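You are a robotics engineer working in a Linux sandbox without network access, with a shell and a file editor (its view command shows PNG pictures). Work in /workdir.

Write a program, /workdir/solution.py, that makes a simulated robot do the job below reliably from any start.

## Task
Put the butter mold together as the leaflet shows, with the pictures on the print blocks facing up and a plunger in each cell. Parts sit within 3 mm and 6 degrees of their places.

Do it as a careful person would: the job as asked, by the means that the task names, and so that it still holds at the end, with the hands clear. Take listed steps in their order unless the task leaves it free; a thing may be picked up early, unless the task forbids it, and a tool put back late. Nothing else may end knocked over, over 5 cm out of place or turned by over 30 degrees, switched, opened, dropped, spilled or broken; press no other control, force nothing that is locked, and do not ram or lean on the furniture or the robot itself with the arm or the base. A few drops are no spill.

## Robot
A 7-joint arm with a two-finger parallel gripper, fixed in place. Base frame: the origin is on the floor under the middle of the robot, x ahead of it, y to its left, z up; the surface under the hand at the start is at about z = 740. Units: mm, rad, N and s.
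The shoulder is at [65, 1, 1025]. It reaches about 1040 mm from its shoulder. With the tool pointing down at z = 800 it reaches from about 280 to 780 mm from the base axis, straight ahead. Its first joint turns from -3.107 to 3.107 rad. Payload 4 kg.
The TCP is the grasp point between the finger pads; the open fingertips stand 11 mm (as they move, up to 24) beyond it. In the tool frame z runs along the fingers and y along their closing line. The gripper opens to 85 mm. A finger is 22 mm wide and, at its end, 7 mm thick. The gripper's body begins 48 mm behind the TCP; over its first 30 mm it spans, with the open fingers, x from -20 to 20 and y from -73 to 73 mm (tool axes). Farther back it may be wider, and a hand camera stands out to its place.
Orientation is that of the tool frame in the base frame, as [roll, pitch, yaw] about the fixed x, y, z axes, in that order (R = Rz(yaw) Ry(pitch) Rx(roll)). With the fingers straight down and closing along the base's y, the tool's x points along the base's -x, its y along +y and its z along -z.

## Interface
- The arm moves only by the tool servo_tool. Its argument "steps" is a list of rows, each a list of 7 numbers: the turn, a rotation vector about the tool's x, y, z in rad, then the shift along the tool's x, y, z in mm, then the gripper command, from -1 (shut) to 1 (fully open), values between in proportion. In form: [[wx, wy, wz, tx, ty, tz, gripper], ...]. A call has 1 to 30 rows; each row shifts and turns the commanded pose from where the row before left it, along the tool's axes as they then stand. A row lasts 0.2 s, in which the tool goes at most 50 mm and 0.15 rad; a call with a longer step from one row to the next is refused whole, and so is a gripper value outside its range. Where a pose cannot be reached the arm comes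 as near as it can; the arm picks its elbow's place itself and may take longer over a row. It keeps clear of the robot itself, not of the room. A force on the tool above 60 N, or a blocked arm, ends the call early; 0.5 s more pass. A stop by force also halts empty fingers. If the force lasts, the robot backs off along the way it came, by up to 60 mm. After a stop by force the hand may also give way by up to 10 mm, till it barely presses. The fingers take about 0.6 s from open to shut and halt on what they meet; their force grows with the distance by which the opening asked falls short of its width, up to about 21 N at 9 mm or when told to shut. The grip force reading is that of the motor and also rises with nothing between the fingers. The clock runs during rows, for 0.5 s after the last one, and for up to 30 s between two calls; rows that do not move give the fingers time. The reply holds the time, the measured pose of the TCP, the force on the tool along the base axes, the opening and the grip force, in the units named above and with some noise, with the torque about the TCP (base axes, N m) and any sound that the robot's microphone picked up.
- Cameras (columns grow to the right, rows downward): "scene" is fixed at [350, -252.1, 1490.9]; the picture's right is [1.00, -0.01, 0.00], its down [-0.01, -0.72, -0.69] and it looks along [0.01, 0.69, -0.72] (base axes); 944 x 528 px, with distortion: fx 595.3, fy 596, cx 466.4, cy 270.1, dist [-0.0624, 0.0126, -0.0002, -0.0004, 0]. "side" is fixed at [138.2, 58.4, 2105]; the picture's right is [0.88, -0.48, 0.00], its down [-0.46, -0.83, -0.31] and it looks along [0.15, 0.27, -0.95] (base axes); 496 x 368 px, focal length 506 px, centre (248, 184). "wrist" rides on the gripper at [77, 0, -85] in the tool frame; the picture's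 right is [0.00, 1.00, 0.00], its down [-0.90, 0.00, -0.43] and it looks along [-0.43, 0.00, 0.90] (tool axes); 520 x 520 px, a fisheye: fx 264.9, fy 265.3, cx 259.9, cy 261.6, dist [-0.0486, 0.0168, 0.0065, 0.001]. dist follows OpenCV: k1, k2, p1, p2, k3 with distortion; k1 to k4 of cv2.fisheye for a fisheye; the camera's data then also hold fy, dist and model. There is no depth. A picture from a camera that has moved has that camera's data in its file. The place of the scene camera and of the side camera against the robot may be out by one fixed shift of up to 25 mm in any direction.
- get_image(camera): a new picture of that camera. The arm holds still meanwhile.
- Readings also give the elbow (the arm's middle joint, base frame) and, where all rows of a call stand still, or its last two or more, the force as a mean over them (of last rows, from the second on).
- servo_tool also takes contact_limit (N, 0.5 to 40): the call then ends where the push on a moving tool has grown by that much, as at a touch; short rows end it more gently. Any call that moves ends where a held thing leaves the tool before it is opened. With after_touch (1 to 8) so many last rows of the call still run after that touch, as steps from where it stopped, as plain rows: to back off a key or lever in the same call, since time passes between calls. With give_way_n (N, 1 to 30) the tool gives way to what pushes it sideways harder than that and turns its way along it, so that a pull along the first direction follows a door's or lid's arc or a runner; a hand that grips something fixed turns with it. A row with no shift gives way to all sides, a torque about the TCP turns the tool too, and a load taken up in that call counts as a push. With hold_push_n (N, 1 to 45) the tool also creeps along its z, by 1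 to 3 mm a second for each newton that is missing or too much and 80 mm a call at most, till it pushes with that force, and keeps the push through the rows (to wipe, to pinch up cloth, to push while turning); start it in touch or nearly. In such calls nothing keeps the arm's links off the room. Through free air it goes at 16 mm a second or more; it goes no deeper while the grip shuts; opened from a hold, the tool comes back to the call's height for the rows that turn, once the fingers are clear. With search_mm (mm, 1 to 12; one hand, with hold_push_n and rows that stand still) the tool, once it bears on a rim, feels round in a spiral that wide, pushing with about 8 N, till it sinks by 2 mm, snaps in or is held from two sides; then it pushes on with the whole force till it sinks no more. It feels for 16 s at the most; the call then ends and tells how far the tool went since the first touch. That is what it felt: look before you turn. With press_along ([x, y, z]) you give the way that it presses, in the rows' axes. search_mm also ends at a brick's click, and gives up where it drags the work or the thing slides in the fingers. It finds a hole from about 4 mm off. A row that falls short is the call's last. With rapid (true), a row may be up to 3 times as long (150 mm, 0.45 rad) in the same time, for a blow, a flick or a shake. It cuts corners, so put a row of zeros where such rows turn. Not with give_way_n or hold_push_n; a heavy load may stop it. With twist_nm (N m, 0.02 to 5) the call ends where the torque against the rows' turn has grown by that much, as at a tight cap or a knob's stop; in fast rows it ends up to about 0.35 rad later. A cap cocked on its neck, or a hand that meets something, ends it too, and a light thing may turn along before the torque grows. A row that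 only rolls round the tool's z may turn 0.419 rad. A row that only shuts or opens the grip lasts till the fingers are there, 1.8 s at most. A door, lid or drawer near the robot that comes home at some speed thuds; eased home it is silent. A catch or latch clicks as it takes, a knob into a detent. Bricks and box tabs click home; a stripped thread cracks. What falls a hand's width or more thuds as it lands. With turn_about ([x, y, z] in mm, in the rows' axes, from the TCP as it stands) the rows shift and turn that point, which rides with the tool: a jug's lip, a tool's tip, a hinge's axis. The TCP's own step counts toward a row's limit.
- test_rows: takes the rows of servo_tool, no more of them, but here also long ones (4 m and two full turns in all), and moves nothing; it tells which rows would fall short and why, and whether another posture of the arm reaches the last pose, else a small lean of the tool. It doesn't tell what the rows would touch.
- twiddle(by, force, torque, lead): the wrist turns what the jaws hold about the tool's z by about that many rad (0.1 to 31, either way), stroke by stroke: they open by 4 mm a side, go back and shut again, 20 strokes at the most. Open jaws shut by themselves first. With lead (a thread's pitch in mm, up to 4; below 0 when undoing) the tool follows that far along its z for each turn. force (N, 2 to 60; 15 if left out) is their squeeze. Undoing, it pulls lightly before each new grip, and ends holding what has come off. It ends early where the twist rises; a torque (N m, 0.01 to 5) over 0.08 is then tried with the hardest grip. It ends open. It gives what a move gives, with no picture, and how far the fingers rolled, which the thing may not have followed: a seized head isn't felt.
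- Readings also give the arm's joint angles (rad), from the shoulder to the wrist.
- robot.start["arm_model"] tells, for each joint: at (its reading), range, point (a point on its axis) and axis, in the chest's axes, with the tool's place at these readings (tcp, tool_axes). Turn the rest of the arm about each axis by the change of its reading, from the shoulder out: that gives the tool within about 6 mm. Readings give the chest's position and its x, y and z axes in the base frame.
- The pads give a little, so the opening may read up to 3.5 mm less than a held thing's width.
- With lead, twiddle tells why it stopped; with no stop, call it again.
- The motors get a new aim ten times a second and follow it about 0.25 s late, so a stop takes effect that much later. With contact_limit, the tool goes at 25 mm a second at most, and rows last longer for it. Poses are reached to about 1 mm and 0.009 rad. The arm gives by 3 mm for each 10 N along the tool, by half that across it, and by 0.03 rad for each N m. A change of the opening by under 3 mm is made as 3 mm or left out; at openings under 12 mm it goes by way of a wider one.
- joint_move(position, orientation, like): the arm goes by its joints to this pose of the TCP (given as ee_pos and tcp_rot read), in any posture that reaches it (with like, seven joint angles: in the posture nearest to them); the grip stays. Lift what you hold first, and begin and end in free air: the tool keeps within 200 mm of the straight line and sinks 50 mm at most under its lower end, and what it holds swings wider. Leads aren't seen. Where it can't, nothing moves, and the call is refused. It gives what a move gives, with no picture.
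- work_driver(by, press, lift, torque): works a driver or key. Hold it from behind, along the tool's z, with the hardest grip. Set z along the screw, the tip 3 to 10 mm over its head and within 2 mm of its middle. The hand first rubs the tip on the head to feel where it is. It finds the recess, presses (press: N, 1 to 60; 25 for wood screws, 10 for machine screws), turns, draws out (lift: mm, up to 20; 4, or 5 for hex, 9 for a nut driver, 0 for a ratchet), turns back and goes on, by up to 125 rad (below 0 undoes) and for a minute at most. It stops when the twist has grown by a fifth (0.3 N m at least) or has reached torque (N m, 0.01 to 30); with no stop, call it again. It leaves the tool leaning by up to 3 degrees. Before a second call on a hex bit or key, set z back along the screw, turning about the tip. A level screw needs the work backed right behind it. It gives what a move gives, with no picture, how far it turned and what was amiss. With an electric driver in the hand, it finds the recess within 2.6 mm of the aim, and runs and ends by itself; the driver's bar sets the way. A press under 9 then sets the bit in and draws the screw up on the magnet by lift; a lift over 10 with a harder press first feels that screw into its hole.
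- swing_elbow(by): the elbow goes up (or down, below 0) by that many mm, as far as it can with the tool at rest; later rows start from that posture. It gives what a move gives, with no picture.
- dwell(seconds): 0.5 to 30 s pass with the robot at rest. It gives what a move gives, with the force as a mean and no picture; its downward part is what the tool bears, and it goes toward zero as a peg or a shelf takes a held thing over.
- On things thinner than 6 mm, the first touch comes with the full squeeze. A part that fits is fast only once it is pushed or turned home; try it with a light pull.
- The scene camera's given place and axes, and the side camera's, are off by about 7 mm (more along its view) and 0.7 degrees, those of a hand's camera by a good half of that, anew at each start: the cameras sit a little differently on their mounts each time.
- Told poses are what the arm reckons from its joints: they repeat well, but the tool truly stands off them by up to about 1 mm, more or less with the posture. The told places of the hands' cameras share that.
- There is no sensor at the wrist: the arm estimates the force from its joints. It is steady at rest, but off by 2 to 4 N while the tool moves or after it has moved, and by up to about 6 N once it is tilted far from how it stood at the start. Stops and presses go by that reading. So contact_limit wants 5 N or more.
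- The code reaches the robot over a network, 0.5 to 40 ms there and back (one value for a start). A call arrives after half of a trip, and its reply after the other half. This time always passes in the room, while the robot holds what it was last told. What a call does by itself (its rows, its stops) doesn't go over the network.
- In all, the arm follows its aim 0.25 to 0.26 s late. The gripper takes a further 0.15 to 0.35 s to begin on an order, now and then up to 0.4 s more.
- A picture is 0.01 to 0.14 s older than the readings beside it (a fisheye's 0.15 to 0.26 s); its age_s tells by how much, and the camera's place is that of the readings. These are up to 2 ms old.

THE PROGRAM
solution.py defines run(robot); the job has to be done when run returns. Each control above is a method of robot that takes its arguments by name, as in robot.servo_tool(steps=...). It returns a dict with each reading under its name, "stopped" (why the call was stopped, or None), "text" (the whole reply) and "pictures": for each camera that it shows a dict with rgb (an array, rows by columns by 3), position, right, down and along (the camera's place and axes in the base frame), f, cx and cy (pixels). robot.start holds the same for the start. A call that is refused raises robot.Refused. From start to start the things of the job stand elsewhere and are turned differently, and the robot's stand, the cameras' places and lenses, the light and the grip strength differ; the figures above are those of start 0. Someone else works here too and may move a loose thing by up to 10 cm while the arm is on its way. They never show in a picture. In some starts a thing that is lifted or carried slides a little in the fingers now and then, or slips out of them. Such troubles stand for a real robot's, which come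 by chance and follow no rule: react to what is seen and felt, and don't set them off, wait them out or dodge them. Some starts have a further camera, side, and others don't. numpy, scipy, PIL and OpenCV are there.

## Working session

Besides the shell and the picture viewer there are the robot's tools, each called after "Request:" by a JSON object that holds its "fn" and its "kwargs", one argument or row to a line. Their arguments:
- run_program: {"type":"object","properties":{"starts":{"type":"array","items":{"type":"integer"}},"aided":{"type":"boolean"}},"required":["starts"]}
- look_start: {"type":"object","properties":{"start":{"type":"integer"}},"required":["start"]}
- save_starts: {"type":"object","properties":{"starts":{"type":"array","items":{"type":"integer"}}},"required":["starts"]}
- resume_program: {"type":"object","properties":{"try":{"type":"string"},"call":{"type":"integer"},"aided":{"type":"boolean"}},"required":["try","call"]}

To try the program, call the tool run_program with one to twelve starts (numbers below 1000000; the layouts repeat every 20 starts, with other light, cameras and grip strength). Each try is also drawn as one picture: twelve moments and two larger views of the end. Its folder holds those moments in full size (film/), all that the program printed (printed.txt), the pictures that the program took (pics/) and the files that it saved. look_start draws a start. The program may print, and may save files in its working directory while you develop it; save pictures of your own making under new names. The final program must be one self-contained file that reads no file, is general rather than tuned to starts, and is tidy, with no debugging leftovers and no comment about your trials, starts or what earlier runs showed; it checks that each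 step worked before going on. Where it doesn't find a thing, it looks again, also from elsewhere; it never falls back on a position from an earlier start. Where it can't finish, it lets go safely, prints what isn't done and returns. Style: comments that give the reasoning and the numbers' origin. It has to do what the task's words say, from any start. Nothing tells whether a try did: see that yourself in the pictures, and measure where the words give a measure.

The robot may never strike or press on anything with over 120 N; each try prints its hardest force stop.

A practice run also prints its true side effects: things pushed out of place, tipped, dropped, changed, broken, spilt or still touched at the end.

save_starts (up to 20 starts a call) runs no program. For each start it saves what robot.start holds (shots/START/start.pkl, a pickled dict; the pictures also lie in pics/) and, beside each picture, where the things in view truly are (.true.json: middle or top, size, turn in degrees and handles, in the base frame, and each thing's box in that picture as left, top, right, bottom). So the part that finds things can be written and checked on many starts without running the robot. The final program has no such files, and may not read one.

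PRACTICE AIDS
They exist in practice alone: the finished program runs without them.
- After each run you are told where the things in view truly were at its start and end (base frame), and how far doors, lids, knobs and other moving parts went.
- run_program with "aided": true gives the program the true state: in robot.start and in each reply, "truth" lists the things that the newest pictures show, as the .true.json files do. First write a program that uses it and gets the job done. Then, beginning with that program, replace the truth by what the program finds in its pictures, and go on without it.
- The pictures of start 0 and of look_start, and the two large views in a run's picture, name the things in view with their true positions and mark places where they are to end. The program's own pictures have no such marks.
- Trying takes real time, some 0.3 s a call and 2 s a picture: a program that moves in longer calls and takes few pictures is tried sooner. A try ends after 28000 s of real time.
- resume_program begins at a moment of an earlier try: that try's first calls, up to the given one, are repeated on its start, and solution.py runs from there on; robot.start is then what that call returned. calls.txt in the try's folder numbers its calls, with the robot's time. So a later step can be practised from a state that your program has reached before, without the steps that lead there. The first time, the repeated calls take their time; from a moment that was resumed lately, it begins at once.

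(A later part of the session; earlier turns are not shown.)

```bash
cd /workdir && cat src/30_arm.py src/40_bench.py
```

```text
# ---------------------------------------------------------------- the arm

class Arm:
    """Moves the tool to poses in the base frame and keeps the newest readings."""

    def __init__(self, robot):
        self.robot = robot
        self.read(robot.start)
        self.aim = self.pose
        self.grip = 1.0
        model = robot.start["arm_model"]
        points = np.array(model["point"]) + robot.start["chest position"]
        self.shoulder = np.array([points[0, 0], points[0, 1], points[1, 2]])
        self.upper = np.linalg.norm(points[3] - points[1])
        self.fore = np.linalg.norm(points[5] - points[3])
        self.hand = np.linalg.norm(np.array(model["tcp"]) - model["point"][5])

    def read(self, reply):
        self.reply = reply
        self.pose = frame(reply["ee_pos"], Rotation.from_euler("xyz", reply["tcp_rot"]).as_matrix())
        self.width = reply["gripper_width"]

    def bearing(self, p):
        return np.arctan2(p[1] - self.shoulder[1], p[0] - self.shoulder[0])

    def joints(self, T):
        """The joint angles for T with the elbow straight up, or None beyond the reach."""
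        wrist = T[:3, 3] - self.hand * T[:3, 2]
        way = wrist - self.shoulder
        far = np.linalg.norm(way)
        bend = (far ** 2 - self.upper ** 2 - self.fore ** 2) / (2 * self.upper * self.fore)
        if abs(bend) > 1:
            return None
        q1, q4 = self.bearing(wrist), np.arccos(bend)
        q2 = np.arccos(way[2] / far) - np.arctan2(self.fore * np.sin(q4), self.upper + self.fore * bend)
        M = (turn((0, 0, q1)) @ turn((0, q2 + q4, 0))).T @ T[:3, :3]
        q5, q6 = np.arctan2(M[1, 2], M[0, 2]), np.arccos(np.clip(M[2, 2], -1, 1))
        q7 = wrap(np.pi - np.arctan2(M[2, 1], -M[2, 0]))
        return np.array([q1, q2, 0, q4, -q5, q6, q7])

    def reaches(self, T, easy=False):
        """Within reach, and clear of the stretched elbow, the straight wrist and the wrist's stop.

        easy allows a little more, for poses that the arm only passes.
        """
        q, more = self.joints(T), 0.08 * easy
        return (q is not None and 0.45 - more < q[3] < 2.4 and 0.2 - more < q[5] < 1.95
                and abs(q[4]) < 1.3 + more and abs(q[6]) < 2.85 + more)

    def wrist(self, T):
        """The hand's heading against the arm's bearing."""
        return wrap(np.arctan2(T[0, 1], -T[1, 1]) - self.bearing(T[:3, 3]))

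    def path(self, start, goal, speed=1.0):
        """Poses a row apart along a straight line, eased at both ends.

        The wrist turns the way round that does not cross its stop, which lies where the
        camera points at the robot.
        """
        swing = self.wrist(goal) - self.wrist(start) + wrap(self.bearing(goal[:3, 3]) - self.bearing(start[:3, 3]))
        lean = rotvec_of((turn((0, 0, swing)) @ start[:3, :3]).T @ goal[:3, :3])
        shift = goal[:3, 3] - start[:3, 3]
        # The easing peaks at 1.5 times the mean step; a row takes 50 mm and 0.15 rad at most.
        rows = max(np.linalg.norm(shift) / 32, (abs(swing) + np.linalg.norm(lean)) / 0.095)
        s = np.linspace(0, 1, int(rows / speed) + 2)[1:]
        return [frame(start[:3, 3] + u * shift, turn((0, 0, u * swing)) @ start[:3, :3] @ turn(u * lean))
                for u in s * s * (3 - 2 * s)]

    def follow(self, poses, **options):
        """Runs through the poses, one a row. Returns why it stopped early, or None."""
        for first in range(0, len(poses), 30):
            rows, start = [], self.aim
            for T in poses[first:first + 30]:
                step = inverse(self.aim) @ T
                rows.append([float(v) for v in (*rotvec_of(step[:3, :3]), *step[:3, 3], self.grip)])
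                self.aim = T
            self.read(self.robot.servo_tool(steps=rows, **options))
            stop = self.reply["stopped"]
            if stop and "row's line" in stop:
                line = (self.aim - start)[:3, 3]
                share = (self.pose - start)[:3, 3] @ line / max(line @ line, 1e-9)
                self.aim = stepped(start, share * parts_of(inverse(start) @ self.aim))
                return stop
            if stop or np.linalg.norm((self.pose - self.aim)[:3, 3]) > 5:
                self.aim = self.pose
                return stop or "fell short"
        return None

    def move(self, *goals, speed=1.0):
        """Goes through the goals and rests for two rows, so that a picture shows the end pose."""
        poses = [self.aim]
        for goal in goals:
            poses += self.path(poses[-1], goal, speed)
        stop = self.follow(poses[1:] + poses[-1:] * 2)
        # The motors land within 0.6 mm and 0.0055 rad of their aim; any more means that the aim has drifted.
        shift, swing = (self.pose - self.aim)[:3, 3], rotvec_of(self.pose[:3, :3] @ self.aim[:3, :3].T)
        self.aim = frame(self.aim[:3, 3] + shift - np.clip(shift, -0.6, 0.6),
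                         turn(swing - np.clip(swing, -0.0055, 0.0055)) @ self.aim[:3, :3])
        return stop

    def press(self, goal, limit):
        """Goes slowly straight to goal, or until the push has grown by limit. Returns why it stopped, or None."""
        rows = int(np.linalg.norm(goal[:3, 3] - self.aim[:3, 3]) / 3) + 1
        step = parts_of(inverse(self.aim) @ goal)
        poses = [stepped(self.aim, step * u) for u in np.linspace(0, 1, rows + 1)[1:]]
        return self.follow(poses + poses[-1:], contact_limit=limit)

    def rub(self, offsets, push):
        """Pushes down with a steady force while going through these sideways offsets (30 at most)."""
        down = [float(v) for v in -self.aim[2, :3]]
        self.follow([shifted(self.aim, offset) for offset in offsets], hold_push_n=push, press_along=down)
        # The aim has crept along, and lies 0.3 mm deeper than the tool for each newton.
        self.aim = shifted(self.aim, (self.pose[2, 3] - 0.3 * push - self.aim[2, 3]) * UP)

    def set_opening(self, width):
        grip = float(np.clip(width / 42.5 - 1, -1, 1))
        if grip != self.grip:
            self.grip = grip
            self.follow([self.aim])

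    def raise_elbow(self):
        """The elbow drifts aside as the arm swings about; the planning counts on it being up."""
        if abs(self.reply["joint angles"][2]) > 0.4:
            self.read(self.robot.swing_elbow(by=300))

    def unfold(self, T):
        """Goes to T by the joints, into the posture with the elbow up; along a straight line if that is refused."""
        try:
            self.read(self.robot.joint_move(
                position=[float(v) for v in T[:3, 3]],
                orientation=[float(v) for v in Rotation.from_matrix(T[:3, :3]).as_euler("xyz")],
                like=[float(v) for v in self.joints(T)]))
            self.aim = self.pose if self.reply["stopped"] else T
        except self.robot.Refused:
            self.move(T)


# ---------------------------------------------------------------- what stands on the table

class Bench:
    """What is known of the things on the table, and how they are found in views."""

    def __init__(self, table):
        self.table, self.colour = table, None
        self.base = self.leaflet = self.not_bare = None
        self.trays, self.holders, self.parts = [], [], []

    def screens(self, but=()):
        """The things that can hide others from the camera."""
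        return [thing for thing in [self.leaflet, self.base] + self.parts if thing and thing not in but]

    def obstacles(self, but=()):
        things = [Thing(TABLE, frame((0, 0, self.table))), self.base] + self.trays + self.holders + self.parts
        if self.leaflet:
            things.append(Thing(SHEET_ROOM, self.leaflet.T))
        return [thing for thing in things if thing and thing not in but]

    def loose(self, kind):
        return [part for part in self.parts if part.kind is kind and part.seat is None]

    def seated(self, kind):
        return {part.seat: part for part in self.parts if part.kind is kind and part.seat is not None}

    def lay_out(self, views, centre, height, half, step, stuff):
        return Map(views, np.array([centre[0], centre[1], self.table + height]), half, step, stuff, self.colour)

    def learn_colour(self, views, centre):
        """The table's colour is the middle one of the greys in the work area."""
        line = np.linspace(-200, 200, 21)
        points = np.array([(centre[0] + x, centre[1] + y, self.table) for x in line for y in line])
        colours = np.concatenate([view.sample(view.project(points)[None])[0][view.shows(points)] for view in views])
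        spread = np.ptp(np.log(colours + 4), axis=1)
        self.colour = np.median(colours[spread <= max(0.25, np.quantile(spread, 0.4))], axis=0)

    def spot_base(self, views, centre):
        """The base's rough pose, or None. Its slots score over 0.6 and nothing else scores 0.5."""
        found = self.lay_out(views, centre, 24, 450, 3, "marble").matches(BASE, 24, np.arange(0, np.pi, 0.05), 1)
        return found[0][1] if found and found[0][0] > 0.5 else None

    def find_leaflet(self, views, centre, bearing):
        yaws = bearing - np.pi / 2 + np.arange(-1, 1, 0.035)
        fits = [fit(SHEET, T @ frame((0, 0, 3), turn((-SHEET_LEAN, 0, 0))), views, [self.base],
                    (8, 5, 1, 0.01, 0.003, 0.03), spreads=(6, 4, 3, 2, 1.5, 1))
                for _, T in self.lay_out(views, centre, 0, 500, 3, "paper").matches(SHEET_FOOT, 1, yaws, 3)]
        T, agreed = max(fits, key=lambda f: f[1], default=(None, 0))
        if agreed > 0.6:
            self.leaflet = Thing(SHEET, T)
        return agreed > 0.6

    def find_trays(self, views, centre):
        """Each tray is the rectangle round the largest patch of its colour."""
        self.trays = []
        for stuff in ("green tray", "red tray"):
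            laid = self.lay_out(views, centre, 8, 750, 4, stuff)
            mask = cv2.morphologyEx((laid.like > 0.4).astype(np.uint8), cv2.MORPH_OPEN, np.ones((2, 2)))
            count, labels, sizes, _ = cv2.connectedComponentsWithStats(cv2.dilate(mask, np.ones((9, 9))))
            if count > 1:
                patch = (labels == 1 + sizes[1:, cv2.CC_STAT_AREA].argmax()) & (mask > 0)
                middle, size, degrees = cv2.minAreaRect(laid.points[patch][:, :2].astype(np.float32))
                if min(size) > 100:
                    self.trays.append(Thing(tray_shape(*size), flat(*middle, self.table, np.radians(degrees))))
        return len(self.trays) == 2

    def find_bare_table(self, views, centre):
        """Keeps the points that aren't sure to be bare table: those of another colour, or beyond trays and leaflet."""
        laid = self.lay_out(views, centre, 0, 600, 5, "table")
        corners = np.vstack([apply(thing.T, thing.shape.points) for thing in self.trays + [self.leaflet]])
        within = np.zeros(laid.like.shape, np.uint8)
        cv2.fillConvexPoly(within, cv2.convexHull(((corners - laid.points[0, 0])[:, :2] / laid.step).astype(np.int32)), 1)
        self.not_bare = cKDTree(laid.points[(laid.like < 0.7) | (within == 0)][:, :2])

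    def floor_under(self, points):
        """The height of the tray or bare table under all these points with 15 mm to spare, or None."""
        for tray in self.trays:
            if (np.abs(apply(inverse(tray.T), points)[:, :2]) < tray.shape.half - 23).all():
                return self.table + TRAY_FLOOR
        return self.table if self.not_bare.query(points[:, :2])[0].min() > 15 else None

    def note_holders(self):
        self.holders = [Thing(BOARD_HOLDER if part.kind is BOARDS else DIVIDER_HOLDER, part.T)
                        for part in self.loose(BOARDS) + self.loose(DIVIDERS) if part.T[2, 3] > self.table + 2]

    def missing(self, kind):
        return len(kind.seats) - sum(part.kind is kind for part in self.parts)

    def find_parts(self, views, centre, half):
        """Adds the missing parts that these views show."""
        # A plunger's foot passes for a block, but no block for a plunger: so plungers go first.
        for kind in (BOARDS, PLUNGERS, BLOCKS, DIVIDERS, CLAMPS):
            if not self.missing(kind):
                continue
            laid = self.lay_out(views, centre, kind.level + TRAY_FLOOR - 1, half, 2, kind.stuff)
            yaws = np.arange(0, min(kind.period, np.pi), min(0.11, 5 / kind.shape.half.max()))
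            for score, T in laid.matches(kind.shape, kind.level, yaws, 14):
                if self.missing(kind) and score > 0.3:
                    self.try_part(kind, T, views)

    def try_part(self, kind, T, views):
        """Keeps a match as a part if it is not in another thing's place and all its edges are there."""
        others = self.screens()
        if any(Thing(kind.shape, T).gap(other) < -3 for other in others):
            return
        fits = []
        for flip in np.arange(0, kind.period, np.pi):
            rough = snap(kind.shape, stepped(T, (0, 0, 0, 0, 0, flip)), views, others, level_ranges(kind.shape, 3))
            fits.append(fit(kind.shape, rough, views, others, (3, 3, 3, 0.03, 0.03, 0.05)))
        T, agreed = max(fits, key=lambda f: f[1])
        print("   try", kind.name, T[:3, 3], round(agreed, 2)) if VERBOSE else 0  #DBG
        if agreed > 0.68 and -2.5 < T[2, 3] - self.table < TRAY_FLOOR + 3.5:
            self.parts.append(Part(kind, self.settled(T)))

    def settled(self, T):
        """T, put exactly on the table or a tray's floor if it stands about level there."""
        for floor in (self.table, self.table + TRAY_FLOOR):
            if abs(T[2, 3] - floor) < 1.7 and tilt_of(T) < 0.025:
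                return flat(T[0, 3], T[1, 3], floor, yaw_of(T))
        return T

    def seat_of(self, kind, T):
        """The seat that a part at T sits in, or None. The limits leave a margin to the task's 3 mm and 6 degrees."""
        for (index, seat), turned in itertools.product(enumerate(kind.seats), kind.turns):
            miss = inverse(self.base.T @ seat @ turned) @ T
            sunk = (apply(miss, kind.shape.skin) - kind.shape.skin)[:, 2]
            middle = kind.shape.bounds[0].mean(0)
            if (np.linalg.norm(apply(miss, middle) - middle) < 2.5 and np.abs(sunk).max() < 2.8
                    and np.linalg.norm(parts_of(miss)[3:]) < 0.085):
                return index
        return None

    def unchecked(self):
        """The first kind of which a part was put in since the mold was last looked over, or None."""
        return next((kind for kind in STEPS if not all(part.checked for part in self.seated(kind).values())), None)

    def check_seats(self, views):
        for part in [part for part in self.parts if part.seat is not None]:
            others = self.screens(but=[part])
            T = snap(part.shape, part.T, views, others, (1.5, 1.5, 0, 0, 0, 0.05 * (part.kind is PLUNGERS)))
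            T, agreed = fit(part.shape, T, views, others, (1, 1, 1, 0.02, 0.02, 0.03))
            print("   check", part.kind.name, part.seat, parts_of(inverse(part.T) @ T) * MR, support(part.shape, T, views, others), self.seat_of(part.kind, T))  #DBG
            part.checked = True

    def forget_moved(self, views, centre):
        """Drops the loose parts round a place that are no longer seen where they were."""
        for part in [part for part in self.parts if part.seat is None]:
            if np.linalg.norm((part.T[:3, 3] - centre)[:2]) < 200 + part.shape.half.max():
                others = self.screens(but=[part])
                T, _ = fit(part.shape, part.T, views, others, (2, 2, 1, 0.02, 0.02, 0.03))
                hits, total = support(part.shape, T, views, others)
                if hits >= 0.6 * total:
                    part.T = self.settled(T)
                elif total > 40:
                    print("   forget", part.kind.name, part.T[:3, 3], hits, total)  #DBG
                    self.parts.remove(part)

    def find_fallen(self, views, centre):
        pass

    def lift_needed(self, part):
        """How far the part has to rise to be clear of all else, or None if something lies on it."""
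        others = self.obstacles(but=[part])
        for height in range(10, 120, 10):
            gap = min(Thing(part.shape, shifted(part.T, height * UP)).gap(other) for other in others)
            if gap < -4:
                return None
            if gap > 5 and height >= 20:
                return height
        return None

    def move_mold(self, T):
        """Takes the base to be at T, and the parts in it along with it."""
        for part in self.parts:
            if part.seat is not None:
                part.T = T @ inverse(self.base.T) @ part.T
        self.base.T = T

    def align(self, views, load=()):
        """Measures base and boards in these views, so that the arm's small errors there drop out. Returns whether they are there."""
        T, agreed = fit(BASE, self.base.T, views, self.screens(but=[self.base]) + list(load), (0.7, 0.7, 0.01, 1e-4, 1e-4, 0.003))
        print("   base", parts_of(inverse(self.base.T) @ T) * MR, round(agreed, 2))  #DBG
        if agreed > 0.5:
            self.move_mold(T)
            for index, board in self.seated(BOARDS).items():
                T, sure = fit(BOARD, board.T, views, self.screens(but=[board]) + list(load), (0.4, 0.4, 0.01, 1e-4, 1e-4, 0.002))
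                print("   board", parts_of(inverse(self.base.T @ BOARDS.seats[index]) @ T) * MR, round(sure, 2))  #DBG
                if sure > 0.5:
                    board.T = T
        return agreed > 0.5

    def seat_pose(self, kind, index):
        """Where the part belongs. Each has under a millimetre of play, so it goes by the parts that guide it."""
        seat, boards = kind.seats[index], self.seated(BOARDS)
        if kind in (BLOCKS, BOARDS) or len(boards) < 2:
            return self.base.T @ seat
        back = inverse(self.base.T)
        right, left = (apply(back @ boards[i].T, (s * seat[0, 3], 0, 0)) for i, s in enumerate((1, -1)))
        across = left - right
        return self.base.T @ flat(*((left + right) / 2)[:2], seat[2, 3], np.arctan2(-across[0], across[1]))
```

```bash
cd /workdir && cat src/50_plan.py src/60_job.py
```

```text
# ---------------------------------------------------------------- planning

def clearance(tool, opening, obstacles, load=None):
    """How near the hand, and the load (a thing posed in the tool's frame), come to the obstacles."""
    bodies = [Thing(hand_shape(int(round(opening))), tool)] + ([Thing(load.shape, tool @ load.T)] if load else [])
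    return min(body.gap(obstacle) for body in bodies for obstacle in obstacles)


# The fingers open this much wider than the part to take it and to let it go.
PICK_ROOM, RELEASE_ROOM = 12, 7
# A part waits this far over its entry while the hand looks.
HOVER = 10


def strain(arm, tool):
    """How awkward the arm's posture is, or None where it can't take it."""
    if not arm.reaches(tool):
        return None
    q = arm.joints(tool)
    lean = 0.5 * np.arccos(min(-tool[2, 2], 1)) + 0.1 * (tool[2, 0] < -0.1)
    return lean + max(0.7 - q[3], 0) + 2 * max(0.45 - q[5], 0) + max(abs(q[6]) - 2.4, 0) + max(abs(q[4]) - 0.8, 0)


def tightness(arm, grip, T, room, rise, obstacles):
    """The cost of how near the hand comes to things at the part's pose T, or None where that is not safe.

    The open hand comes or goes along its own axis, and the shut one straight up or down by rise.
    """
    hold, back = T @ grip.tool, grip.drawn_back(T)
    if not (arm.reaches(back) and arm.reaches(shifted(hold, (rise + 15) * UP))):
        return None
    poses = [(shifted(hold, u * (back - hold)[:3, 3]), grip.width + room) for u in (0, 0.25, 0.6, 1)]
    poses += [(shifted(hold, u * rise * UP), grip.width) for u in (0, 0.4, 1)]
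    least = 25.0
    for pose, opening in poses:
        least = min(least, clearance(pose, opening, obstacles))
        if least < 1.2:
            return None
    return 0.15 * max(2.5 - least, 0)


class Goal:
    """A pose to put a part in: a seat, with its index and the part's turn in it, or else a free spot."""

    def __init__(self, T, seat=None, turned=None, cost=0.0):
        self.T, self.seat, self.turned, self.cost = T, seat, turned, cost


def plan_transfer(arm, bench, part, grips, goals):
    """The best (cost, part, grip, goal) by which the part can be taken to one of the goals, or None.

    The hand holds the part in the same way at both ends.
    """
    obstacles = bench.obstacles(but=[part])
    floor = [obstacles[0]]
    choices = []
    for grip in grips:
        start = part.T @ grip.tool
        first = strain(arm, start) if start[2, 2] < -0.25 and grip not in part.failed else None
        if first is None or clearance(start, grip.width, floor) < 1.2:
            continue
        for goal in goals:
            end = goal.T @ grip.tool
            if end[2, 2] > -0.25:
                break
            last = strain(arm, end)
            if last is not None:
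                swing = abs(arm.wrist(end) - arm.wrist(start))
                choices.append((grip.cost + goal.cost + first + last + 0.03 * swing, grip, goal))
    picks, best = {}, (np.inf,)
    for cost, grip, goal in sorted(choices, key=lambda choice: choice[0]):
        if cost >= best[0]:
            break
        if grip not in picks:
            picks[grip] = tightness(arm, grip, part.T, PICK_ROOM, 20, obstacles) if grip.fits else None
        if picks[grip] is not None:
            rise = HOVER + (0 if goal.seat is None else part.kind.entry)
            put = tightness(arm, grip, goal.T, RELEASE_ROOM, rise, obstacles)
            if put is not None and cost + picks[grip] + put < best[0]:
                best = cost + picks[grip] + put, part, grip, goal
    return best if best[0] < np.inf else None


def free_spots(arm, bench, part, rest):
    """Goals where the part, turned by rest from upright, can be set down: for each yaw the nearest few at an easy reach."""
    shape = part.shape
    middle = shape.bounds[0].mean(0)
    outline = apply(frame(R=rest), shape.skin - middle)
    others = [thing for thing in bench.obstacles(but=[part])[1:] if thing not in bench.trays]
    line = np.arange(-500, 500, 25)
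    spots = bench.base.T[:2, 3] + np.array(list(itertools.product(line, line)))
    costs = (np.abs(np.linalg.norm(spots - arm.shoulder[:2], axis=1) - 520) / 400
             + np.linalg.norm(spots - part.T[:2, 3], axis=1) / 1000)
    goals = []
    for yaw in ALL_ROUND:
        found = []
        for i in np.argsort(costs)[:700]:
            if len(found) == 4 or any(np.linalg.norm(spots[i] - spots[j]) < 70 for j in found):
                continue
            floor = bench.floor_under(apply(flat(*spots[i], 0, yaw), outline[::6]))
            if floor:
                T = flat(*spots[i], floor - outline[:, 2].min(), yaw) @ frame(-rest @ middle, rest)
                if min(Thing(shape, T).gap(other) for other in others) > 20:
                    found.append(i)
                    goals.append(Goal(T, cost=costs[i]))
    return goals


def seat_goals(bench, part):
    """Goals for the part's free seats, but for those that a loose part lies in the way of."""
    kind = part.kind
    loose = [other for other in bench.parts if other.seat is None and other is not part]
    goals = []
    for index in set(range(len(kind.seats))) - set(bench.seated(kind)):
        seat = bench.seat_pose(kind, index)
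        if all(Thing(kind.shape, shifted(seat, h * UP)).gap(other) > 0 for other in loose for h in range(0, kind.entry + 20, 10)):
            goals += [Goal(seat @ turned, index, turned) for turned in kind.turns]
    return goals


def plan_drag(arm, bench, part):
    """The shut hand's pose on a flat part, and a shift that brings the part nearer and into the open; or None."""
    obstacles = bench.obstacles(but=[part])
    points = apply(part.T, part.shape.skin)
    top = np.r_[points.mean(0)[:2], points[:, 2].max()]
    if np.ptp(points[:, 2]) > 25:
        return None
    bearing = arm.bearing(top)
    shifts = []
    for angle, far in itertools.product(ALL_ROUND, (40, 70, 100)):
        shift = far * np.array([np.cos(angle), np.sin(angle), 0])
        way = [Thing(part.shape, shifted(part.T, u * shift + 2 * UP)) for u in np.linspace(0.2, 1, 5)]
        if np.cos(angle - bearing) < 0.2 and all(step.gap(obstacle) > 1 for step in way for obstacle in obstacles):
            room = min(way[-1].gap(thing, 80) for thing in bench.screens(but=[part]))
            shifts.append((max(np.linalg.norm((top + shift - arm.shoulder)[:2]), 650) - room + 0.1 * far, shift))
    corners = np.array([(x, y, fingertip(0)) for x in (-11, 11) for y in (-7, 7)])
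    tools = []
    for lean, aside, heading in itertools.product((0, 0.25, 0.5, 0.75), (0, -0.5, 0.5), ALL_ROUND):
        tilt = turn(lean * np.array([np.sin(bearing + aside), -np.cos(bearing + aside), 0]))
        R = tilt @ hand_pose(top, heading)[:3, :3]
        lowest = min(corners @ R.T, key=lambda corner: corner[2]) if lean else R @ corners.mean(0)
        tools.append(frame(top - lowest, R))
    tools = sorted((tool for tool in tools if arm.reaches(tool)), key=lambda tool: strain(arm, tool))
    for (_, shift), tool in itertools.product(sorted(shifts, key=lambda s: s[0])[:6], tools):
        poses = [shifted(tool, u * shift + h * UP) for u, h in ((0, 0), (0, 25), (0.5, 0), (1, 0), (1, 25))]
        if all(arm.reaches(T) and clearance(T, 0, obstacles) > 5 for T in poses):
            return tool, shift
    return None


def plan_route(arm, start, goal, opening, obstacles, load=None):
    """Waypoints from start to goal, as low as is safe, or None.

    The hand rises, crosses and comes down. Where the leaflet or the reach is in the way of that,
    it first draws back towards the robot.
    """
    def drawn_back(T, by):
        bearing = arm.bearing(T[:3, 3])
        return shifted(T, -by * np.array([np.cos(bearing), np.sin(bearing), 0]))

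    def safe(a, b, margin):
        poses = arm.path(a, b, speed=0.5)
        poses = poses[len(poses) // 2:] + poses[:len(poses) // 2]
        return (all(arm.reaches(T, easy=True) for T in poses)
                and all(clearance(T, opening, obstacles, load) >= margin for T in poses))

    rooms = [min(clearance(T, opening, obstacles, load) - 1, 9) for T in (start, goal)]
    if safe(start, goal, 15):
        return [goal]
    lowest = max(start[2, 3], goal[2, 3])
    tries = itertools.product((0, 15, 30, 50, 75, 110, 160, 230), *[(0, 50, 110, 190)] * 2)
    checked = {}
    for lift, *backs in sorted(tries, key=lambda t: t[0] + 0.4 * (t[1] + t[2])):
        legs = []
        for end, (T, back) in enumerate(zip((start, goal), backs)):
            top = shifted(T, (lowest + lift - T[2, 3]) * UP)
            if (end, lift, back) not in checked:
                far = drawn_back(top, back)
                ways = [[top, far], [far]] if back else [[top]]
                ways = [way for way in ways if all(safe(a, b, rooms[end]) for a, b in zip([T] + way, way))]
                checked[end, lift, back] = ways[0] if ways else None
            legs.append(checked[end, lift, back])
        if legs[0] and legs[1] and safe(legs[0][-1], legs[1][-1], 9):
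            return legs[0] + legs[1][::-1] + [goal]
    return None


# ---------------------------------------------------------------- the job

class Unfinished(Exception):
    """The job can't go on."""


class Hitch(Exception):
    """A step went wrong, and the things round a place have to be looked at anew."""

    def __init__(self, what, where):
        super().__init__(what)
        self.where = np.array(where)


class Job:
    def __init__(self, robot):
        self.robot, self.arm = robot, Arm(robot)
        self.bench = Bench(TABLE_HEIGHT)
        self.mount = MOUNT
        # The part between the fingers, its grip, and its pose in the tool frame.
        self.held = self.grip = self.in_hand = None

    # ---- moving and looking

    def look(self):
        picture = self.robot.get_image(camera="wrist")["pictures"]["wrist"]
        return View(picture, self.arm.pose @ self.mount, self.arm.pose, self.arm.width)

    def move(self, *goals, speed=1.0):
        stop = self.arm.move(*goals, speed=speed)
        self.check_hold()
        if stop:
            print("   move stop:", stop, self.arm.reply["joint angles"])  #DBG
            raise Hitch("the arm was held up", self.arm.pose[:3, 3])

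    def rise(self, by):
        self.move(shifted(self.arm.aim, by * UP), speed=0.5)

    def travel(self, goal):
        load = Thing(self.held.shape, self.in_hand) if self.held else None
        route = plan_route(self.arm, self.arm.aim, goal, self.arm.width, self.bench.obstacles(), load)
        if route is None:
            raise Hitch("there is no safe way for the hand", goal[:3, 3])
        self.move(*route)

    def check_hold(self):
        if self.held and (not self.grip.keeps(self.arm.width) or "left the tool" in (self.arm.reply["stopped"] or "")):
            part, self.held = self.held, None
            raise Hitch("a %s slipped out" % part.kind.name, (self.arm.pose @ self.in_hand)[:3, 3])

    def look_at(self, target, height, swing=0.0, lean=0.0, back=0.0):
        """A view with the TCP this high over the table and back from the target, the camera turned by swing.

        The hand stays nearer to the robot, or higher, where reach or room ask for it.
        """
        bearing = self.arm.bearing(target)
        outward, heading = (np.array([np.cos(a), np.sin(a), 0]) for a in (bearing, bearing + swing))
        obstacles = self.bench.obstacles()
        for higher, nearer in sorted(itertools.product(range(0, 200, 30), range(-195, 400, 15)),
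                                     key=lambda step: step[0] + abs(step[1])):
            p = np.r_[target[:2], self.bench.table + height + higher] - back * heading - nearer * outward
            T = hand_pose(p, self.arm.bearing(p) + swing, lean)
            if self.arm.reaches(T) and clearance(T, self.arm.width, obstacles) > 20:
                self.travel(T)
                return self.look()
        raise Hitch("there is no place to look from", target)

    # ---- finding things

    def overview(self, bearing):
        """Three views from above the leaflet's top (270 mm), which together show a metre of the table."""
        views = []
        for b in bearing + np.array([0, -0.45, 0.45]):
            self.travel(self.high_pose(b))
            views.append(self.look())
        return views

    def high_pose(self, bearing):
        p = self.arm.shoulder + 430 * np.array([np.cos(bearing), np.sin(bearing), 0])
        return hand_pose((p[0], p[1], self.bench.table + 350), bearing, 0.35)

    def find_bench(self):
        """Finds base, leaflet and trays, and the wrist camera's true mount."""
        arm, bench = self.arm, self.bench
        # The scene camera is aimed at the work, so the search begins where its axis meets the table.
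        scene = self.robot.start["pictures"]["scene"]
        eye, along = np.array(scene["position"]), np.array(scene["along"])
        first = arm.bearing(eye + along * (bench.table - eye[2]) / along[2])
        arm.move(shifted(arm.pose, max(bench.table + 350 - arm.pose[2, 3], 0) * UP))
        arm.unfold(self.high_pose(first))
        for bearing in first + np.array([0, 0.3, -0.3, 0.7, -0.7]):
            views = self.overview(bearing)
            centre = arm.shoulder + 560 * np.array([np.cos(bearing), np.sin(bearing), 0])
            bench.learn_colour(views, centre)
            T = bench.spot_base(views, centre)
            if T is None:
                continue
            bench.base = Thing(BASE, T)
            if not bench.find_leaflet(views, T[:3, 3], arm.bearing(T[:3, 3])):
                continue
            # Turns and leans of the hand tell the mount's error apart from the base's place.
            close = [self.look_at(T[:3, 3], *pose) for pose in (
                (160, -2.6, 0, 40), (150, -1.3, -0.25, 80), (140, -1.3, 0.45, -20), (100, 0.4, 0, 20),
                (140, 1.3, 0.45, -20), (160, 2.6, 0, 40), (200, 0, 0, 40))]
            self.mount, bench.base.T = calibrate(BASE, T, views + close)
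            bench.table = bench.base.T[2, 3]
            print("base", bench.base.T[:3, 3], np.degrees(yaw_of(bench.base.T)), "mount", self.mount[:3, 3] - MOUNT[:3, 3], np.array([agreement(BASE, bench.base.T, [view], ()) for view in close]))  #DBG
            if (min(agreement(BASE, bench.base.T, [view], ()) for view in close) > 0.7
                    and bench.find_leaflet(views + close[-1:], T[:3, 3], arm.bearing(T[:3, 3]))
                    and bench.find_trays(views, T[:3, 3])):
                bench.find_bare_table(views, T[:3, 3])
                return
        raise Unfinished("the base, the leaflet or a tray was not found")

    def find_all_parts(self):
        bench = self.bench
        for tray in bench.trays:
            views = [self.look_at(tray.T[:3, 3], *pose) for pose in (
                (220, 0, 0.25, 60), (210, 1.4), (210, 0, 0, 90), (210, -1.4))]
            bench.find_parts(views, tray.T[:3, 3], 330)
        bench.note_holders()
        print("missing", [bench.missing(kind) for kind in STEPS])  #DBG

    def look_round(self, centre):
        """Slanting views of a place from all sides, and one from above."""
        return [self.look_at(centre, *pose) for pose in (
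            (150, -1.3, 0.45, 170), (150, -0.9, -0.15, -20), (150, 0, 0, -20), (160, 0, 0, 80),
            (150, 0, 0.45, 190), (150, 0.9, -0.15, -20), (150, 1.3, 0.45, 170))]

    def search(self, where):
        """Finds out what became of the parts round a place, and looks elsewhere for any that are still missing."""
        bench = self.bench
        self.arm.set_opening(85)
        self.arm.raise_elbow()
        for centre in [where] + [thing.T[:3, 3] for thing in [bench.base] + bench.trays]:
            self.explore(self.look_round(centre), centre)
            print("   missing", [bench.missing(kind) for kind in STEPS], "call", len(REC.log))  #DBG
            if not any(bench.missing(kind) for kind in STEPS):
                return

    def explore(self, views, centre):
        self.bench.forget_moved(views, centre)
        self.bench.find_parts(views, centre, 250)
        self.bench.find_fallen(views, centre)

    def inspect(self):
        """Looks the mold over from four sides. Parts that don't sit in their seats count as loose again."""
        bench = self.bench
        self.arm.set_opening(85)
        views = [self.look_at(bench.base.T[:3, 3], *pose) for pose in (
            (170, -1.4, 0, 10), (170, 0, 0, 0), (160, 0, 0.3, 150), (170, 1.4, 0, 10))]
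        if not bench.align(views):
            raise Hitch("the mold has moved", bench.base.T[:3, 3])
        bench.check_seats(views)

    # ---- taking and letting go

    def refit(self, part, views):
        """Measures a part anew. Returns whether it is still about where it was."""
        others = self.bench.screens(but=[part])
        if part.level:
            T = snap(part.shape, part.T, views, others, level_ranges(part.shape, 4))
            T, agreed = fit(part.shape, T, views, others, (3, 3, 0.15, 1e-9, 1e-9, 0.05))
        else:
            T, agreed = fit(part.shape, part.T, views, others, (0.7, 0.7, 0.7, 0.01, 0.01, 0.01))
        print("   refit", parts_of(inverse(part.T) @ T) * MR, round(agreed, 2))  #DBG
        if agreed > 0.5:
            part.T = T
        return agreed > 0.5

    def take(self, part, grip):
        arm = self.arm
        arm.raise_elbow()
        arm.set_opening(min(grip.width + PICK_ROOM, (arm.grip + 1) * 42.5))
        self.travel(grip.drawn_back(part.T))
        arm.set_opening(grip.width + PICK_ROOM)
        above = self.look()
        if not self.refit(part, [above]):
            raise Hitch("a %s is not where it was" % part.kind.name, part.T[:3, 3])
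        self.move(part.T @ grip.tool @ frame((0, 0, -20)))
        arm.press(part.T @ grip.tool, 8)
        if np.linalg.norm((part.T @ grip.tool - arm.pose)[:3, 3]) < 3 and self.refit(part, [above, self.look()]):
            if np.linalg.norm((part.T @ grip.tool - arm.pose)[:3, 3]) > 1:
                arm.press(part.T @ grip.tool, 8)
            # The pads square the part up across the closing line; along them it stays as it stood.
            offset = parts_of(inverse(arm.pose @ inverse(grip.tool) @ grip.pads) @ part.T @ grip.pads)
            arm.set_opening(0)
            print("   offset", offset * MR, "width", arm.width, arm.reply["grip_force"], arm.reply["force"])  #DBG
            if grip.keeps(arm.width):
                self.held, self.grip = part, grip
                offset *= (1, 0, 1, 0, 1, grip.on_peg)
                self.in_hand = stepped(inverse(grip.tool) @ grip.pads, offset) @ inverse(grip.pads)
                self.bench.parts.remove(part)
                self.rise(self.bench.lift_needed(part))
                return
            arm.set_opening(grip.width + PICK_ROOM)
        self.move(grip.drawn_back(part.T))
        raise Hitch("a %s could not be gripped" % part.kind.name, part.T[:3, 3])

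    def let_go(self, T):
        """Releases the part, which stands at T, and draws the hand back. Returns the part."""
        part, self.held = Part(self.held.kind, T), None
        self.bench.parts.append(part)
        self.arm.set_opening(self.arm.width + RELEASE_ROOM)
        back = self.grip.drawn_back(T) - T @ self.grip.tool
        self.move(shifted(self.arm.aim, back[:3, 3]), speed=0.5)
        return part

    def hover(self, T, height, knocked):
        """Brings the held part over T and measures how it sits in the hand. Returns the view from there."""
        goal = shifted(T @ inverse(self.in_hand), height * UP)
        if np.linalg.norm((goal - self.arm.aim)[:2, 3]) > 10:
            self.travel(shifted(goal, 22 * UP))
        else:
            self.rise(goal[2, 3] + 22 - self.arm.aim[2, 3])
        first = self.look()
        self.move(goal)
        view = self.look()
        self.measure_in_hand(view.shared_with(first), knocked)
        return view

    def measure_in_hand(self, view, knocked):
        """The part can sink and swivel between the pads, and roll about its peg, but not move across them.

        One picture tells a shift along the sight line poorly, so the part is taken to sit as
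        before unless a slide, or else any such move, is clearly borne out.
        """
        shape, others = self.held.shape, self.bench.screens()
        before = view.tool @ self.in_hand
        pads = before @ self.grip.pads
        pivot = stepped(self.grip.pads, (0, 0, 0, 0, np.arctan2(pads[2, 0], pads[2, 2]), 0))
        roll = 0.13 * self.grip.on_peg
        best = None
        # Each guess: how far the part has sunk, the ranges round that, the doubt then, and the edge points it must gain.
        for sunk, ranges, doubt, needed in (
                (0, (0, 0, 0, 0, 0), (0.3, 0.3, 0.3, 0.004, 0.004), 0),
                (5, (0, 0, 5, 0, 0), (0.3, 0.3, 1.5, 0.004, 0.004), 2),
                (2, (4, 0, 7, 0, 0.2 if knocked else 0.08), (1.5, 0.3, 1.5, 0.004, 0.03), 2 if knocked else 4)):
            T = snap(shape, shifted(before, -sunk * UP), [view], others, ranges + (roll,), pivot)
            T, agreed = fit(shape, T, [view], others, doubt + (0.004 + roll / 5,), pivot=pivot)
            if best is None or advantage(shape, T, best, view, others) > needed:
                best = T
        print("   in hand", parts_of(inverse(before @ pivot) @ best @ pivot) * MR, round(agreement(shape, best, [view], others), 2), "width", self.arm.width)  #DBG
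        self.in_hand = inverse(view.tool) @ best

    def lower(self, T, start):
        """Lowers the held part from start over T till it bears on something. Returns how far over T that is."""
        goal = T @ inverse(self.in_hand)
        self.move(shifted(goal, start * UP))
        stop = self.arm.press(shifted(goal, -3.5 * UP), 8)
        self.check_hold()
        print("   after ", parts_of(inverse(T) @ self.arm.pose @ self.in_hand) * MR, (stop or "")[:40], np.array(self.arm.reply["force"]))  #DBG
        return (self.arm.pose - goal)[2, 3]

    # ---- putting down

    def insert(self, goal):
        arm, bench, kind = self.arm, self.bench, self.held.kind
        # The arm lands within half a millimetre, which is all the play there is. So a part that
        # catches is lifted, measured again and tried a little along or across the mold.
        for attempt, nudge in enumerate([(0, 0), (0, 0), (0.7, 0), (-0.7, 0), (0, 0.8), (0, -0.8), (1.4, 0), (-1.4, 0)]):
            seat = bench.seat_pose(kind, goal.seat) @ goal.turned
            view = self.hover(seat, kind.entry + HOVER, attempt > 0 or not self.held.level)
            if not bench.align([view], [Thing(kind.shape, view.tool @ self.in_hand)]):
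                raise Hitch("the mold has moved", bench.base.T[:3, 3])
            seat = bench.seat_pose(kind, goal.seat) @ goal.turned
            aim, start = shifted(seat, bench.base.T[:3, :2] @ nudge), kind.entry + 3
            if kind is BOARDS:
                # A board passes the blocks, which may stand out a little, 2 mm further out.
                passing = stepped(aim, (0, -2, 0, 0, 0, 0)) @ inverse(self.in_hand)
                self.move(shifted(passing, start * UP))
                if arm.press(shifted(passing, 14 * UP), 8):
                    continue
                start = 13
            height = self.lower(aim, start)
            if height > 0.6 * kind.snag and kind in (BLOCKS, BOARDS):
                # These are held low enough to slide over the rim they rest on, where the others would swivel.
                arm.rub([size * bench.base.T[:3, :2] @ (np.cos(a), np.sin(a)) for size in (0.8, 1.4) for a in ALL_ROUND[::2]]
                        + [np.zeros(3)] * 4, 8)
                self.check_hold()
                height = (arm.pose @ self.in_hand - seat)[2, 3]
                print("   rubbed", parts_of(inverse(seat) @ arm.pose @ self.in_hand) * MR, (arm.reply["stopped"] or "")[:60], np.array(arm.reply["force"]))  #DBG
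            if height < 0.6 * kind.snag:
                if height < -1.5:
                    # No touch yet: the part sits higher in the fingers than it seemed.
                    arm.press(shifted(arm.aim, -6 * UP), 6)
                self.let_go(seat).seat = goal.seat
                return
        raise Hitch("a %s does not go in" % kind.name, seat[:3, 3])

    def set_down(self, goal):
        """Puts the held part on a free spot and looks that it stands there."""
        self.hover(goal.T, HOVER, True)
        height = self.lower(goal.T, HOVER - 2)
        if height < -2:
            self.arm.press(shifted(self.arm.aim, -5 * UP), 6)
        part = self.let_go(goal.T)
        self.arm.set_opening(85)
        views = [self.look_at(goal.T[:3, 3], *pose) for pose in ((130, 0, 0, 0), (130, 0.9, 0.3, 110))]
        if not self.refit(part, views):
            raise Hitch("a %s does not stand where it was put" % part.kind.name, goal.T[:3, 3])

    def put_aside(self):
        """Frees the hand of a part that did not go in."""
        part = Part(self.held.kind, self.arm.aim @ self.in_hand)
        plan = plan_transfer(self.arm, self.bench, part, [self.grip], free_spots(self.arm, self.bench, part, np.eye(3)))
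        if plan is None:
            raise Unfinished("there is no place to set a %s down" % part.kind.name)
        self.set_down(plan[3])

    def drag(self, part, tool, shift):
        """Slides a part that no grip reaches by pressing on it with the shut fingertips."""
        arm = self.arm
        arm.raise_elbow()
        arm.set_opening(0)
        self.travel(shifted(tool, 25 * UP))
        was = part.T
        if not self.refit(part, [self.look()]):
            raise Hitch("a %s is not where it was" % part.kind.name, part.T[:3, 3])
        tool = shifted(tool, (part.T - was)[:3, 3])
        if arm.press(shifted(tool, -5 * UP), 6):
            arm.rub([u * shift for u in np.r_[0, 0, np.linspace(0, 1, 26), 1, 1]], 6)
        self.rise(28)
        part.T = shifted(part.T, shift)
        self.search(part.T[:3, 3])

    # ---- the steps

    def advance(self, kind):
        """Seats one part of this kind, or else brings one nearer to that."""
        arm, bench = self.arm, self.bench
        loose = [part for part in bench.loose(kind) if bench.lift_needed(part)]
        # A fallen part may lie in the way of others, so it goes first.
        loose.sort(key=lambda part: tilt_of(part.T) < 0.1)
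        for group in itertools.groupby(loose, key=lambda part: tilt_of(part.T) < 0.1):
            group = list(group[1])
            plans = [plan_transfer(arm, bench, part, kind.grips, seat_goals(bench, part)) for part in group]
            if any(plans):
                return self.transfer(*min(filter(None, plans), key=lambda plan: plan[0])[1:])
            for part in group:
                for rest in rests_towards_upright(part):
                    plan = plan_transfer(arm, bench, part, kind.grips + kind.spare_grips, free_spots(arm, bench, part, rest))
                    if plan:
                        return self.transfer(*plan[1:])
                plan = plan_drag(arm, bench, part)
                if plan:
                    print(kind.name, "drag", plan[1], "call", len(REC.log))  #DBG
                    return self.drag(part, *plan)
        raise Unfinished("no %s can be taken" % kind.name)

    def transfer(self, part, grip, goal):
        print(part.kind.name, "to", goal.seat, "lean", round(np.arccos(min(1, -(part.T @ grip.tool)[2, 2])), 2), "t", self.arm.reply["time"], "call", len(REC.log))  #DBG
        self.take(part, grip)
        if goal.seat is None:
            self.set_down(goal)
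        else:
            self.insert(goal)

    def assemble(self):
        """Does the leaflet's steps in their order, and goes on to the next only when one has been seen to be done."""
        bench = self.bench
        hitch, inspected = None, None
        for _ in range(60):
            try:
                if hitch:
                    self.rise(30)
                    if self.held:
                        self.put_aside()
                    self.search(hitch.where)
                    hitch = None
                kind = next((kind for kind in STEPS if len(bench.seated(kind)) < len(kind.seats)), None)
                if bench.unchecked() and bench.unchecked() is not kind:
                    self.inspect()
                elif kind is None:
                    return
                elif bench.loose(kind):
                    self.advance(kind)
                else:
                    self.search(bench.base.T[:3, 3])
                    if not bench.loose(kind):
                        raise Unfinished("a %s was not found" % kind.name)
            except Hitch as new:
                print("Hitch:", new)
                print("   at", new.where, "call", len(REC.log))  #DBG
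                hitch = new
        raise Unfinished("too many steps went wrong")


def rests_towards_upright(part):
    """The ways to set the part down that bring it nearer to upright, as turns from upright."""
    if part.kind is BLOCKS and part.T[2, 2] < -0.3:
        return [turn(np.pi / 2 * np.array([np.cos(a), np.sin(a), 0])) for a in QUARTERS]
    return [np.eye(3)]


TABLE_HEIGHT = 740.0
MR = np.array([1, 1, 1, 1000, 1000, 1000])  #DBG


def run(robot):
    job = Job(robot)
    try:
        job.find_bench()
        job.find_all_parts()
        job.assemble()
    except (Unfinished, Hitch) as reason:
        print("Not done:", reason)
```

```bash
cd /workdir && cat dev/brief.py dev/lib.py dev/replay.py dev/ed.py dev/calls.py dev/pics.py; sh dev/build.sh; ls runs | tail -30
```

```text
import sys,glob,re
# one line per part: slides, attempts, events
for d in sorted(glob.glob(f'/workdir/runs/{sys.argv[1]}*')):
    print('==',d.split('/')[-1],open(d+'/time.txt').read().strip()); cur=None; out=[]
    for l in open(d+'/dbg.txt'):
        m=re.match(r'(\w+) to (\d).*lean (\S+).*call (\d+)',l)
        if m: out.append(f'{m[1][:3]}{m[2]}@{m[4]}'+(f'L{m[3]}' if m[3]!='0' else '')); continue
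        v=[float(x) for x in re.findall(r'-?\d+\.\d*',l)]
        if not out: continue
        if 'in hand' in l and (abs(v[2])>1.5 or abs(v[4])>15 or abs(v[0])>1): out[-1]+=f' slid({v[0]},{v[2]},{v[4]:.0f})'
        if l.startswith('   after') and v[2]>2: out[-1]+=f' stop{v[2]:.0f}'
        if 'rubbed' in l: out[-1]+=f'>{v[2]:.0f}'
        if 'placed' in l and (v[-1]<0.6 or max(abs(v[0]),abs(v[1]))>1.6): out[-1]+=f' placed({v[0]},{v[1]},{v[-1]})'
        if l.startswith(('EVENT','Not')) or 'travel stop' in l: out[-1]+=' ['+re.sub(' +',' ',l.strip())[:90]+']'
    print(' | '.join(out))
import glob,pickle,sys,os
_src=''.join(open(f).read() for f in sorted(glob.glob('/workdir/src/*.py')))
exec(compile(_src,'/workdir/v/all.py','exec'))
open('/workdir/v/all.py','w').write(_src)
np.set_printoptions(precision=2,suppress=True,linewidth=200)
def load(run):
    """list of (call index, picture, last readings)"""
    L=pickle.load(open(f'/workdir/runs/{run}/log.pkl','rb')); out=[]; last=None
    for i,(n,k,o) in enumerate(L):
        if 'ee_pos' in o: last=o
        if o.get('pictures') and 'wrist' in o['pictures']:
            p=dict(o['pictures']['wrist']); p['rgb']=cv2.imdecode(p['rgb'],1); out.append((i,p,last))
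    return out
def toolT(r): return frame(r['ee_pos'],Rotation.from_euler('xyz',r['tcp_rot']).as_matrix())
def camT(p):
    U,_,V=np.linalg.svd(np.array([p['right'],p['down'],p['along']],float).T); return frame(p['position'],U@V)
import json
def truth(s):
    T={}
    for f in glob.glob(f'/workdir/shots/{s%20}/pics/*.true.json'):
        for t in json.load(open(f))['things']: T[(t['name'],tuple(t['centre']))]=t
    return [(t['name'].split()[-1],flat(t['centre'][0],t['centre'][1],t['foot_top_z'][0],np.radians(t['yaw']))) for t in T.values()]
def draw(view,items,others=(),k=3,crop=None):
    im=cv2.resize(view.rgb[:,:,::-1],None,fx=k,fy=k,interpolation=cv2.INTER_CUBIC); P=[]
    for i,(sh,T) in enumerate(items):
        e=Edges(sh,T,view,list(others)+[x for j,x in enumerate(items) if j!=i],3)
        for p,c in zip(e.pixels,e.crowded):
            cv2.circle(im,tuple(np.rint(((p+.5)*k-.5)*16).astype(int)),16,(255,255,0) if c else (255,0,255),-1,cv2.LINE_AA,4); P.append(p)
    if crop and P:
        c=(np.min(P,0)+np.max(P,0))/2*k; im=cv2.getRectSubPix(im,(crop,crop),tuple(np.rint(c)))
    return im
def sheet(ims,n,name='/workdir/v/t.png'):
    ims=list(ims)
    while len(ims)%n: ims.append(ims[0]*0)
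    cv2.imwrite(name,np.vstack([np.hstack(ims[i:i+n]) for i in range(0,len(ims),n)]))
S={s.name:s for s in (BASE,BOARD,DIVIDER,BLOCK,CLAMP,PLUNGER)}
def survey(s):
    return [os.path.basename(d) for d in glob.glob(f'/workdir/runs/00[67]_start{s}')][0]
def calibrated(s):
    T,mount,tab,L=pickle.load(open(f'/workdir/v/cal{s%2}.pkl','rb'))[s]
    return [View(p,toolT(r)@mount,toolT(r),r['gripper_width']) for i,p,r in load(survey(s))],T,tab,L
def bench_of(s):
    d=pickle.load(open(f'/workdir/v/bench{s%2}.pkl','rb'))[s]; K={k.name:k for k in STEPS}
    b=Bench(d['table']); b.base=Thing(BASE,d['base']); b.leaflet=Thing(SHEET,d['leaflet'])
    b.trays=[Thing(tray_shape(*z),T) for T,z in d['trays']]; b.parts=[Part(K[n],T) for n,T in d['parts']]
    return b
class FakeRobot:
    def __init__(s,k): s.start=pickle.load(open(f'/workdir/shots/{k}/start.pkl','rb'))
def draw(view,items,others=(),k=3,crop=None):
    im=cv2.resize(view.rgb[:,:,::-1],None,fx=k,fy=k,interpolation=cv2.INTER_CUBIC); P=[]
    for i,(sh,T) in enumerate(items):
        e=Edges(sh,T,view,list(others)+[Thing(*x) for j,x in enumerate(items) if j!=i],3)
        for p,c in zip(e.pixels,e.crowded):
            cv2.circle(im,tuple(np.rint(((p+.5)*k-.5)*16).astype(int)),16,(255,255,0) if c else (255,0,255),-1,cv2.LINE_AA,4); P.append(p)
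    if crop and P:
        c=(np.min(P,0)+np.max(P,0))/2*k; im=cv2.getRectSubPix(im,(crop,crop),tuple(np.rint(c)))
    return im
def views_of(run,mount):
    return {i:View(p,toolT(r)@mount,toolT(r),r['gripper_width']) for i,p,r in load(run)}
KINDS={k.name:k for k in STEPS}
def cases_of(run): return pickle.load(open(f'/workdir/v/cases_{run}.pkl','rb'))
def bench_from(c):
    b=Bench(c['table']); b.colour=c['colour']; b.base=Thing(BASE,c['base']); b.leaflet=Thing(SHEET,c['leaflet'])
    b.trays=[Thing(tray_shape(*z),T) for T,z in c['trays']]
    for n,T,seat in c['parts']:
        p=Part(KINDS[n],T); p.seat=seat; b.parts.append(p)
    return b
RUNS011=['011_start%d'%s for s in (0,1,3,4,6,8,9,10)]
MR=np.array([1,1,1,1000,1000,1000])
def full(s):
    V,T,tab,L=calibrated(s); b=bench_of(s); c=b.base.T[:3,3]; b.learn_colour(V[:3],c); b.find_bare_table(V[:3],c); b.note_holders()
    arm=Arm(FakeRobot(s)); return b,arm
"""Replays a run's log through the run's own solution.py and keeps the inputs of chosen Job methods."""
import sys,pickle,copy,io,contextlib,cv2,numpy as np
run=sys.argv[1]; d=f'/workdir/runs/{run}'
L=pickle.load(open(d+'/log.pkl','rb'))
def unpack(o):
    o=dict(o)
    if o.get('pictures'): o['pictures']={c:{**p,'rgb':cv2.imdecode(p['rgb'],1)} for c,p in o['pictures'].items()}
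    return o
class End(Exception): pass
class R:
    Refused=type('Refused',(Exception,),{})
    def __init__(s): s.start=unpack(L[0][2]); s.log=[0]
    def __getattr__(s,n):
        def f(**k):
            i=len(s.log)
            if i>=len(L) or L[i][0]!=n: raise End(i)
            s.log.append(0); return unpack(L[i][2])
        return f
G={}; exec(open(d+'/solution.py').read(),G); r=R(); G['REC']=r; cases=[]
def state(job):
    b=job.bench
    return dict(call=len(r.log)-1,mount=job.mount,table=b.table,colour=b.colour,base=b.base.T.copy(),leaflet=b.leaflet.T,trays=[(t.T,2*t.shape.half-2) for t in b.trays],
      parts=[(p.kind.name,p.T.copy(),p.seat) for p in b.parts],held=b.parts.index(job.held) if job.held else None,
      grip=job.grip and (job.grip.tool,job.grip.pads),in_hand=job.in_hand)
def hook(name):
    f=getattr(G['Job'],name)
    def g(job,*a,**k):
        c=state(job); c['name']=name; c['part']=job.bench.parts.index(a[0]) if a and isinstance(a[0],G['Part']) else None
        c['where']=a[0] if a and isinstance(a[0],np.ndarray) else None
        cases.append(c); o=f(job,*a,**k); c['after']=state(job); return o
    setattr(G['Job'],name,g)
for n in ('measure_in_hand','refit','survey','insert'): hook(n)
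try:
    with contextlib.redirect_stdout(io.StringIO()): G['_run'](r)
except End as e: print('diverged',e,len(L))
pickle.dump(cases,open(f'/workdir/v/cases_{run}.pkl','wb'))
def sub(f,a,b,n=1):
    s=open(f).read(); assert s.count(a)>=1,(f,a); assert n==0 or s.count(a)==1,('many',f,a); open(f,'w').write(s.replace(a,b))
def between(f,a,b,new):
    s=open(f).read(); i=s.index(a); j=s.index(b,i+1) if b else len(s); open(f,'w').write(s[:i]+new+s[j:])
exec(open('/workdir/dev/lib.py').read())
L=pickle.load(open(f'/workdir/runs/{sys.argv[1]}/log.pkl','rb'))
for i in range(int(sys.argv[2]),min(len(L),int(sys.argv[3])+1)):
    n,k,o=L[i]
    if 'ee_pos' in o: print(i,n,len(k.get('steps',[])),{a:b for a,b in k.items() if a!='steps'},'t',o['time'],o['ee_pos'],'w',o['gripper_width'],'F',o['force'],(o['stopped'] or '')[:50])
    else: print(i,n)
exec(open('/workdir/dev/lib.py').read())
L=pickle.load(open(f'/workdir/runs/{sys.argv[1]}/log.pkl','rb')); ims=[]; k=float(sys.argv[2])
for i in map(int,sys.argv[3:]):
    while L[i][0]!='get_image': i+=1
    im=cv2.resize(cv2.imdecode(list(L[i][2]['pictures'].values())[0]['rgb'],1)[:,:,::-1],None,fx=k,fy=k,interpolation=cv2.INTER_CUBIC); cv2.putText(im,str(i),(5,25),0,0.8,(255,255,255),2); ims.append(im)
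sheet(ims,min(len(ims),max(1,int(1700/520/k))))
006_start6
006_start7
006_start8
006_start9
007_start0
007_start12
007_start13
007_start14
007_start15
007_start16
007_start17
007_start18
007_start19
007_start5
008_start4
009_start0
009_start1
009_start2
009_start3
010_start2
011_start0
011_start1
011_start10
011_start3
011_start4
011_start6
011_start8
011_start9
012_start0
013_start0
```

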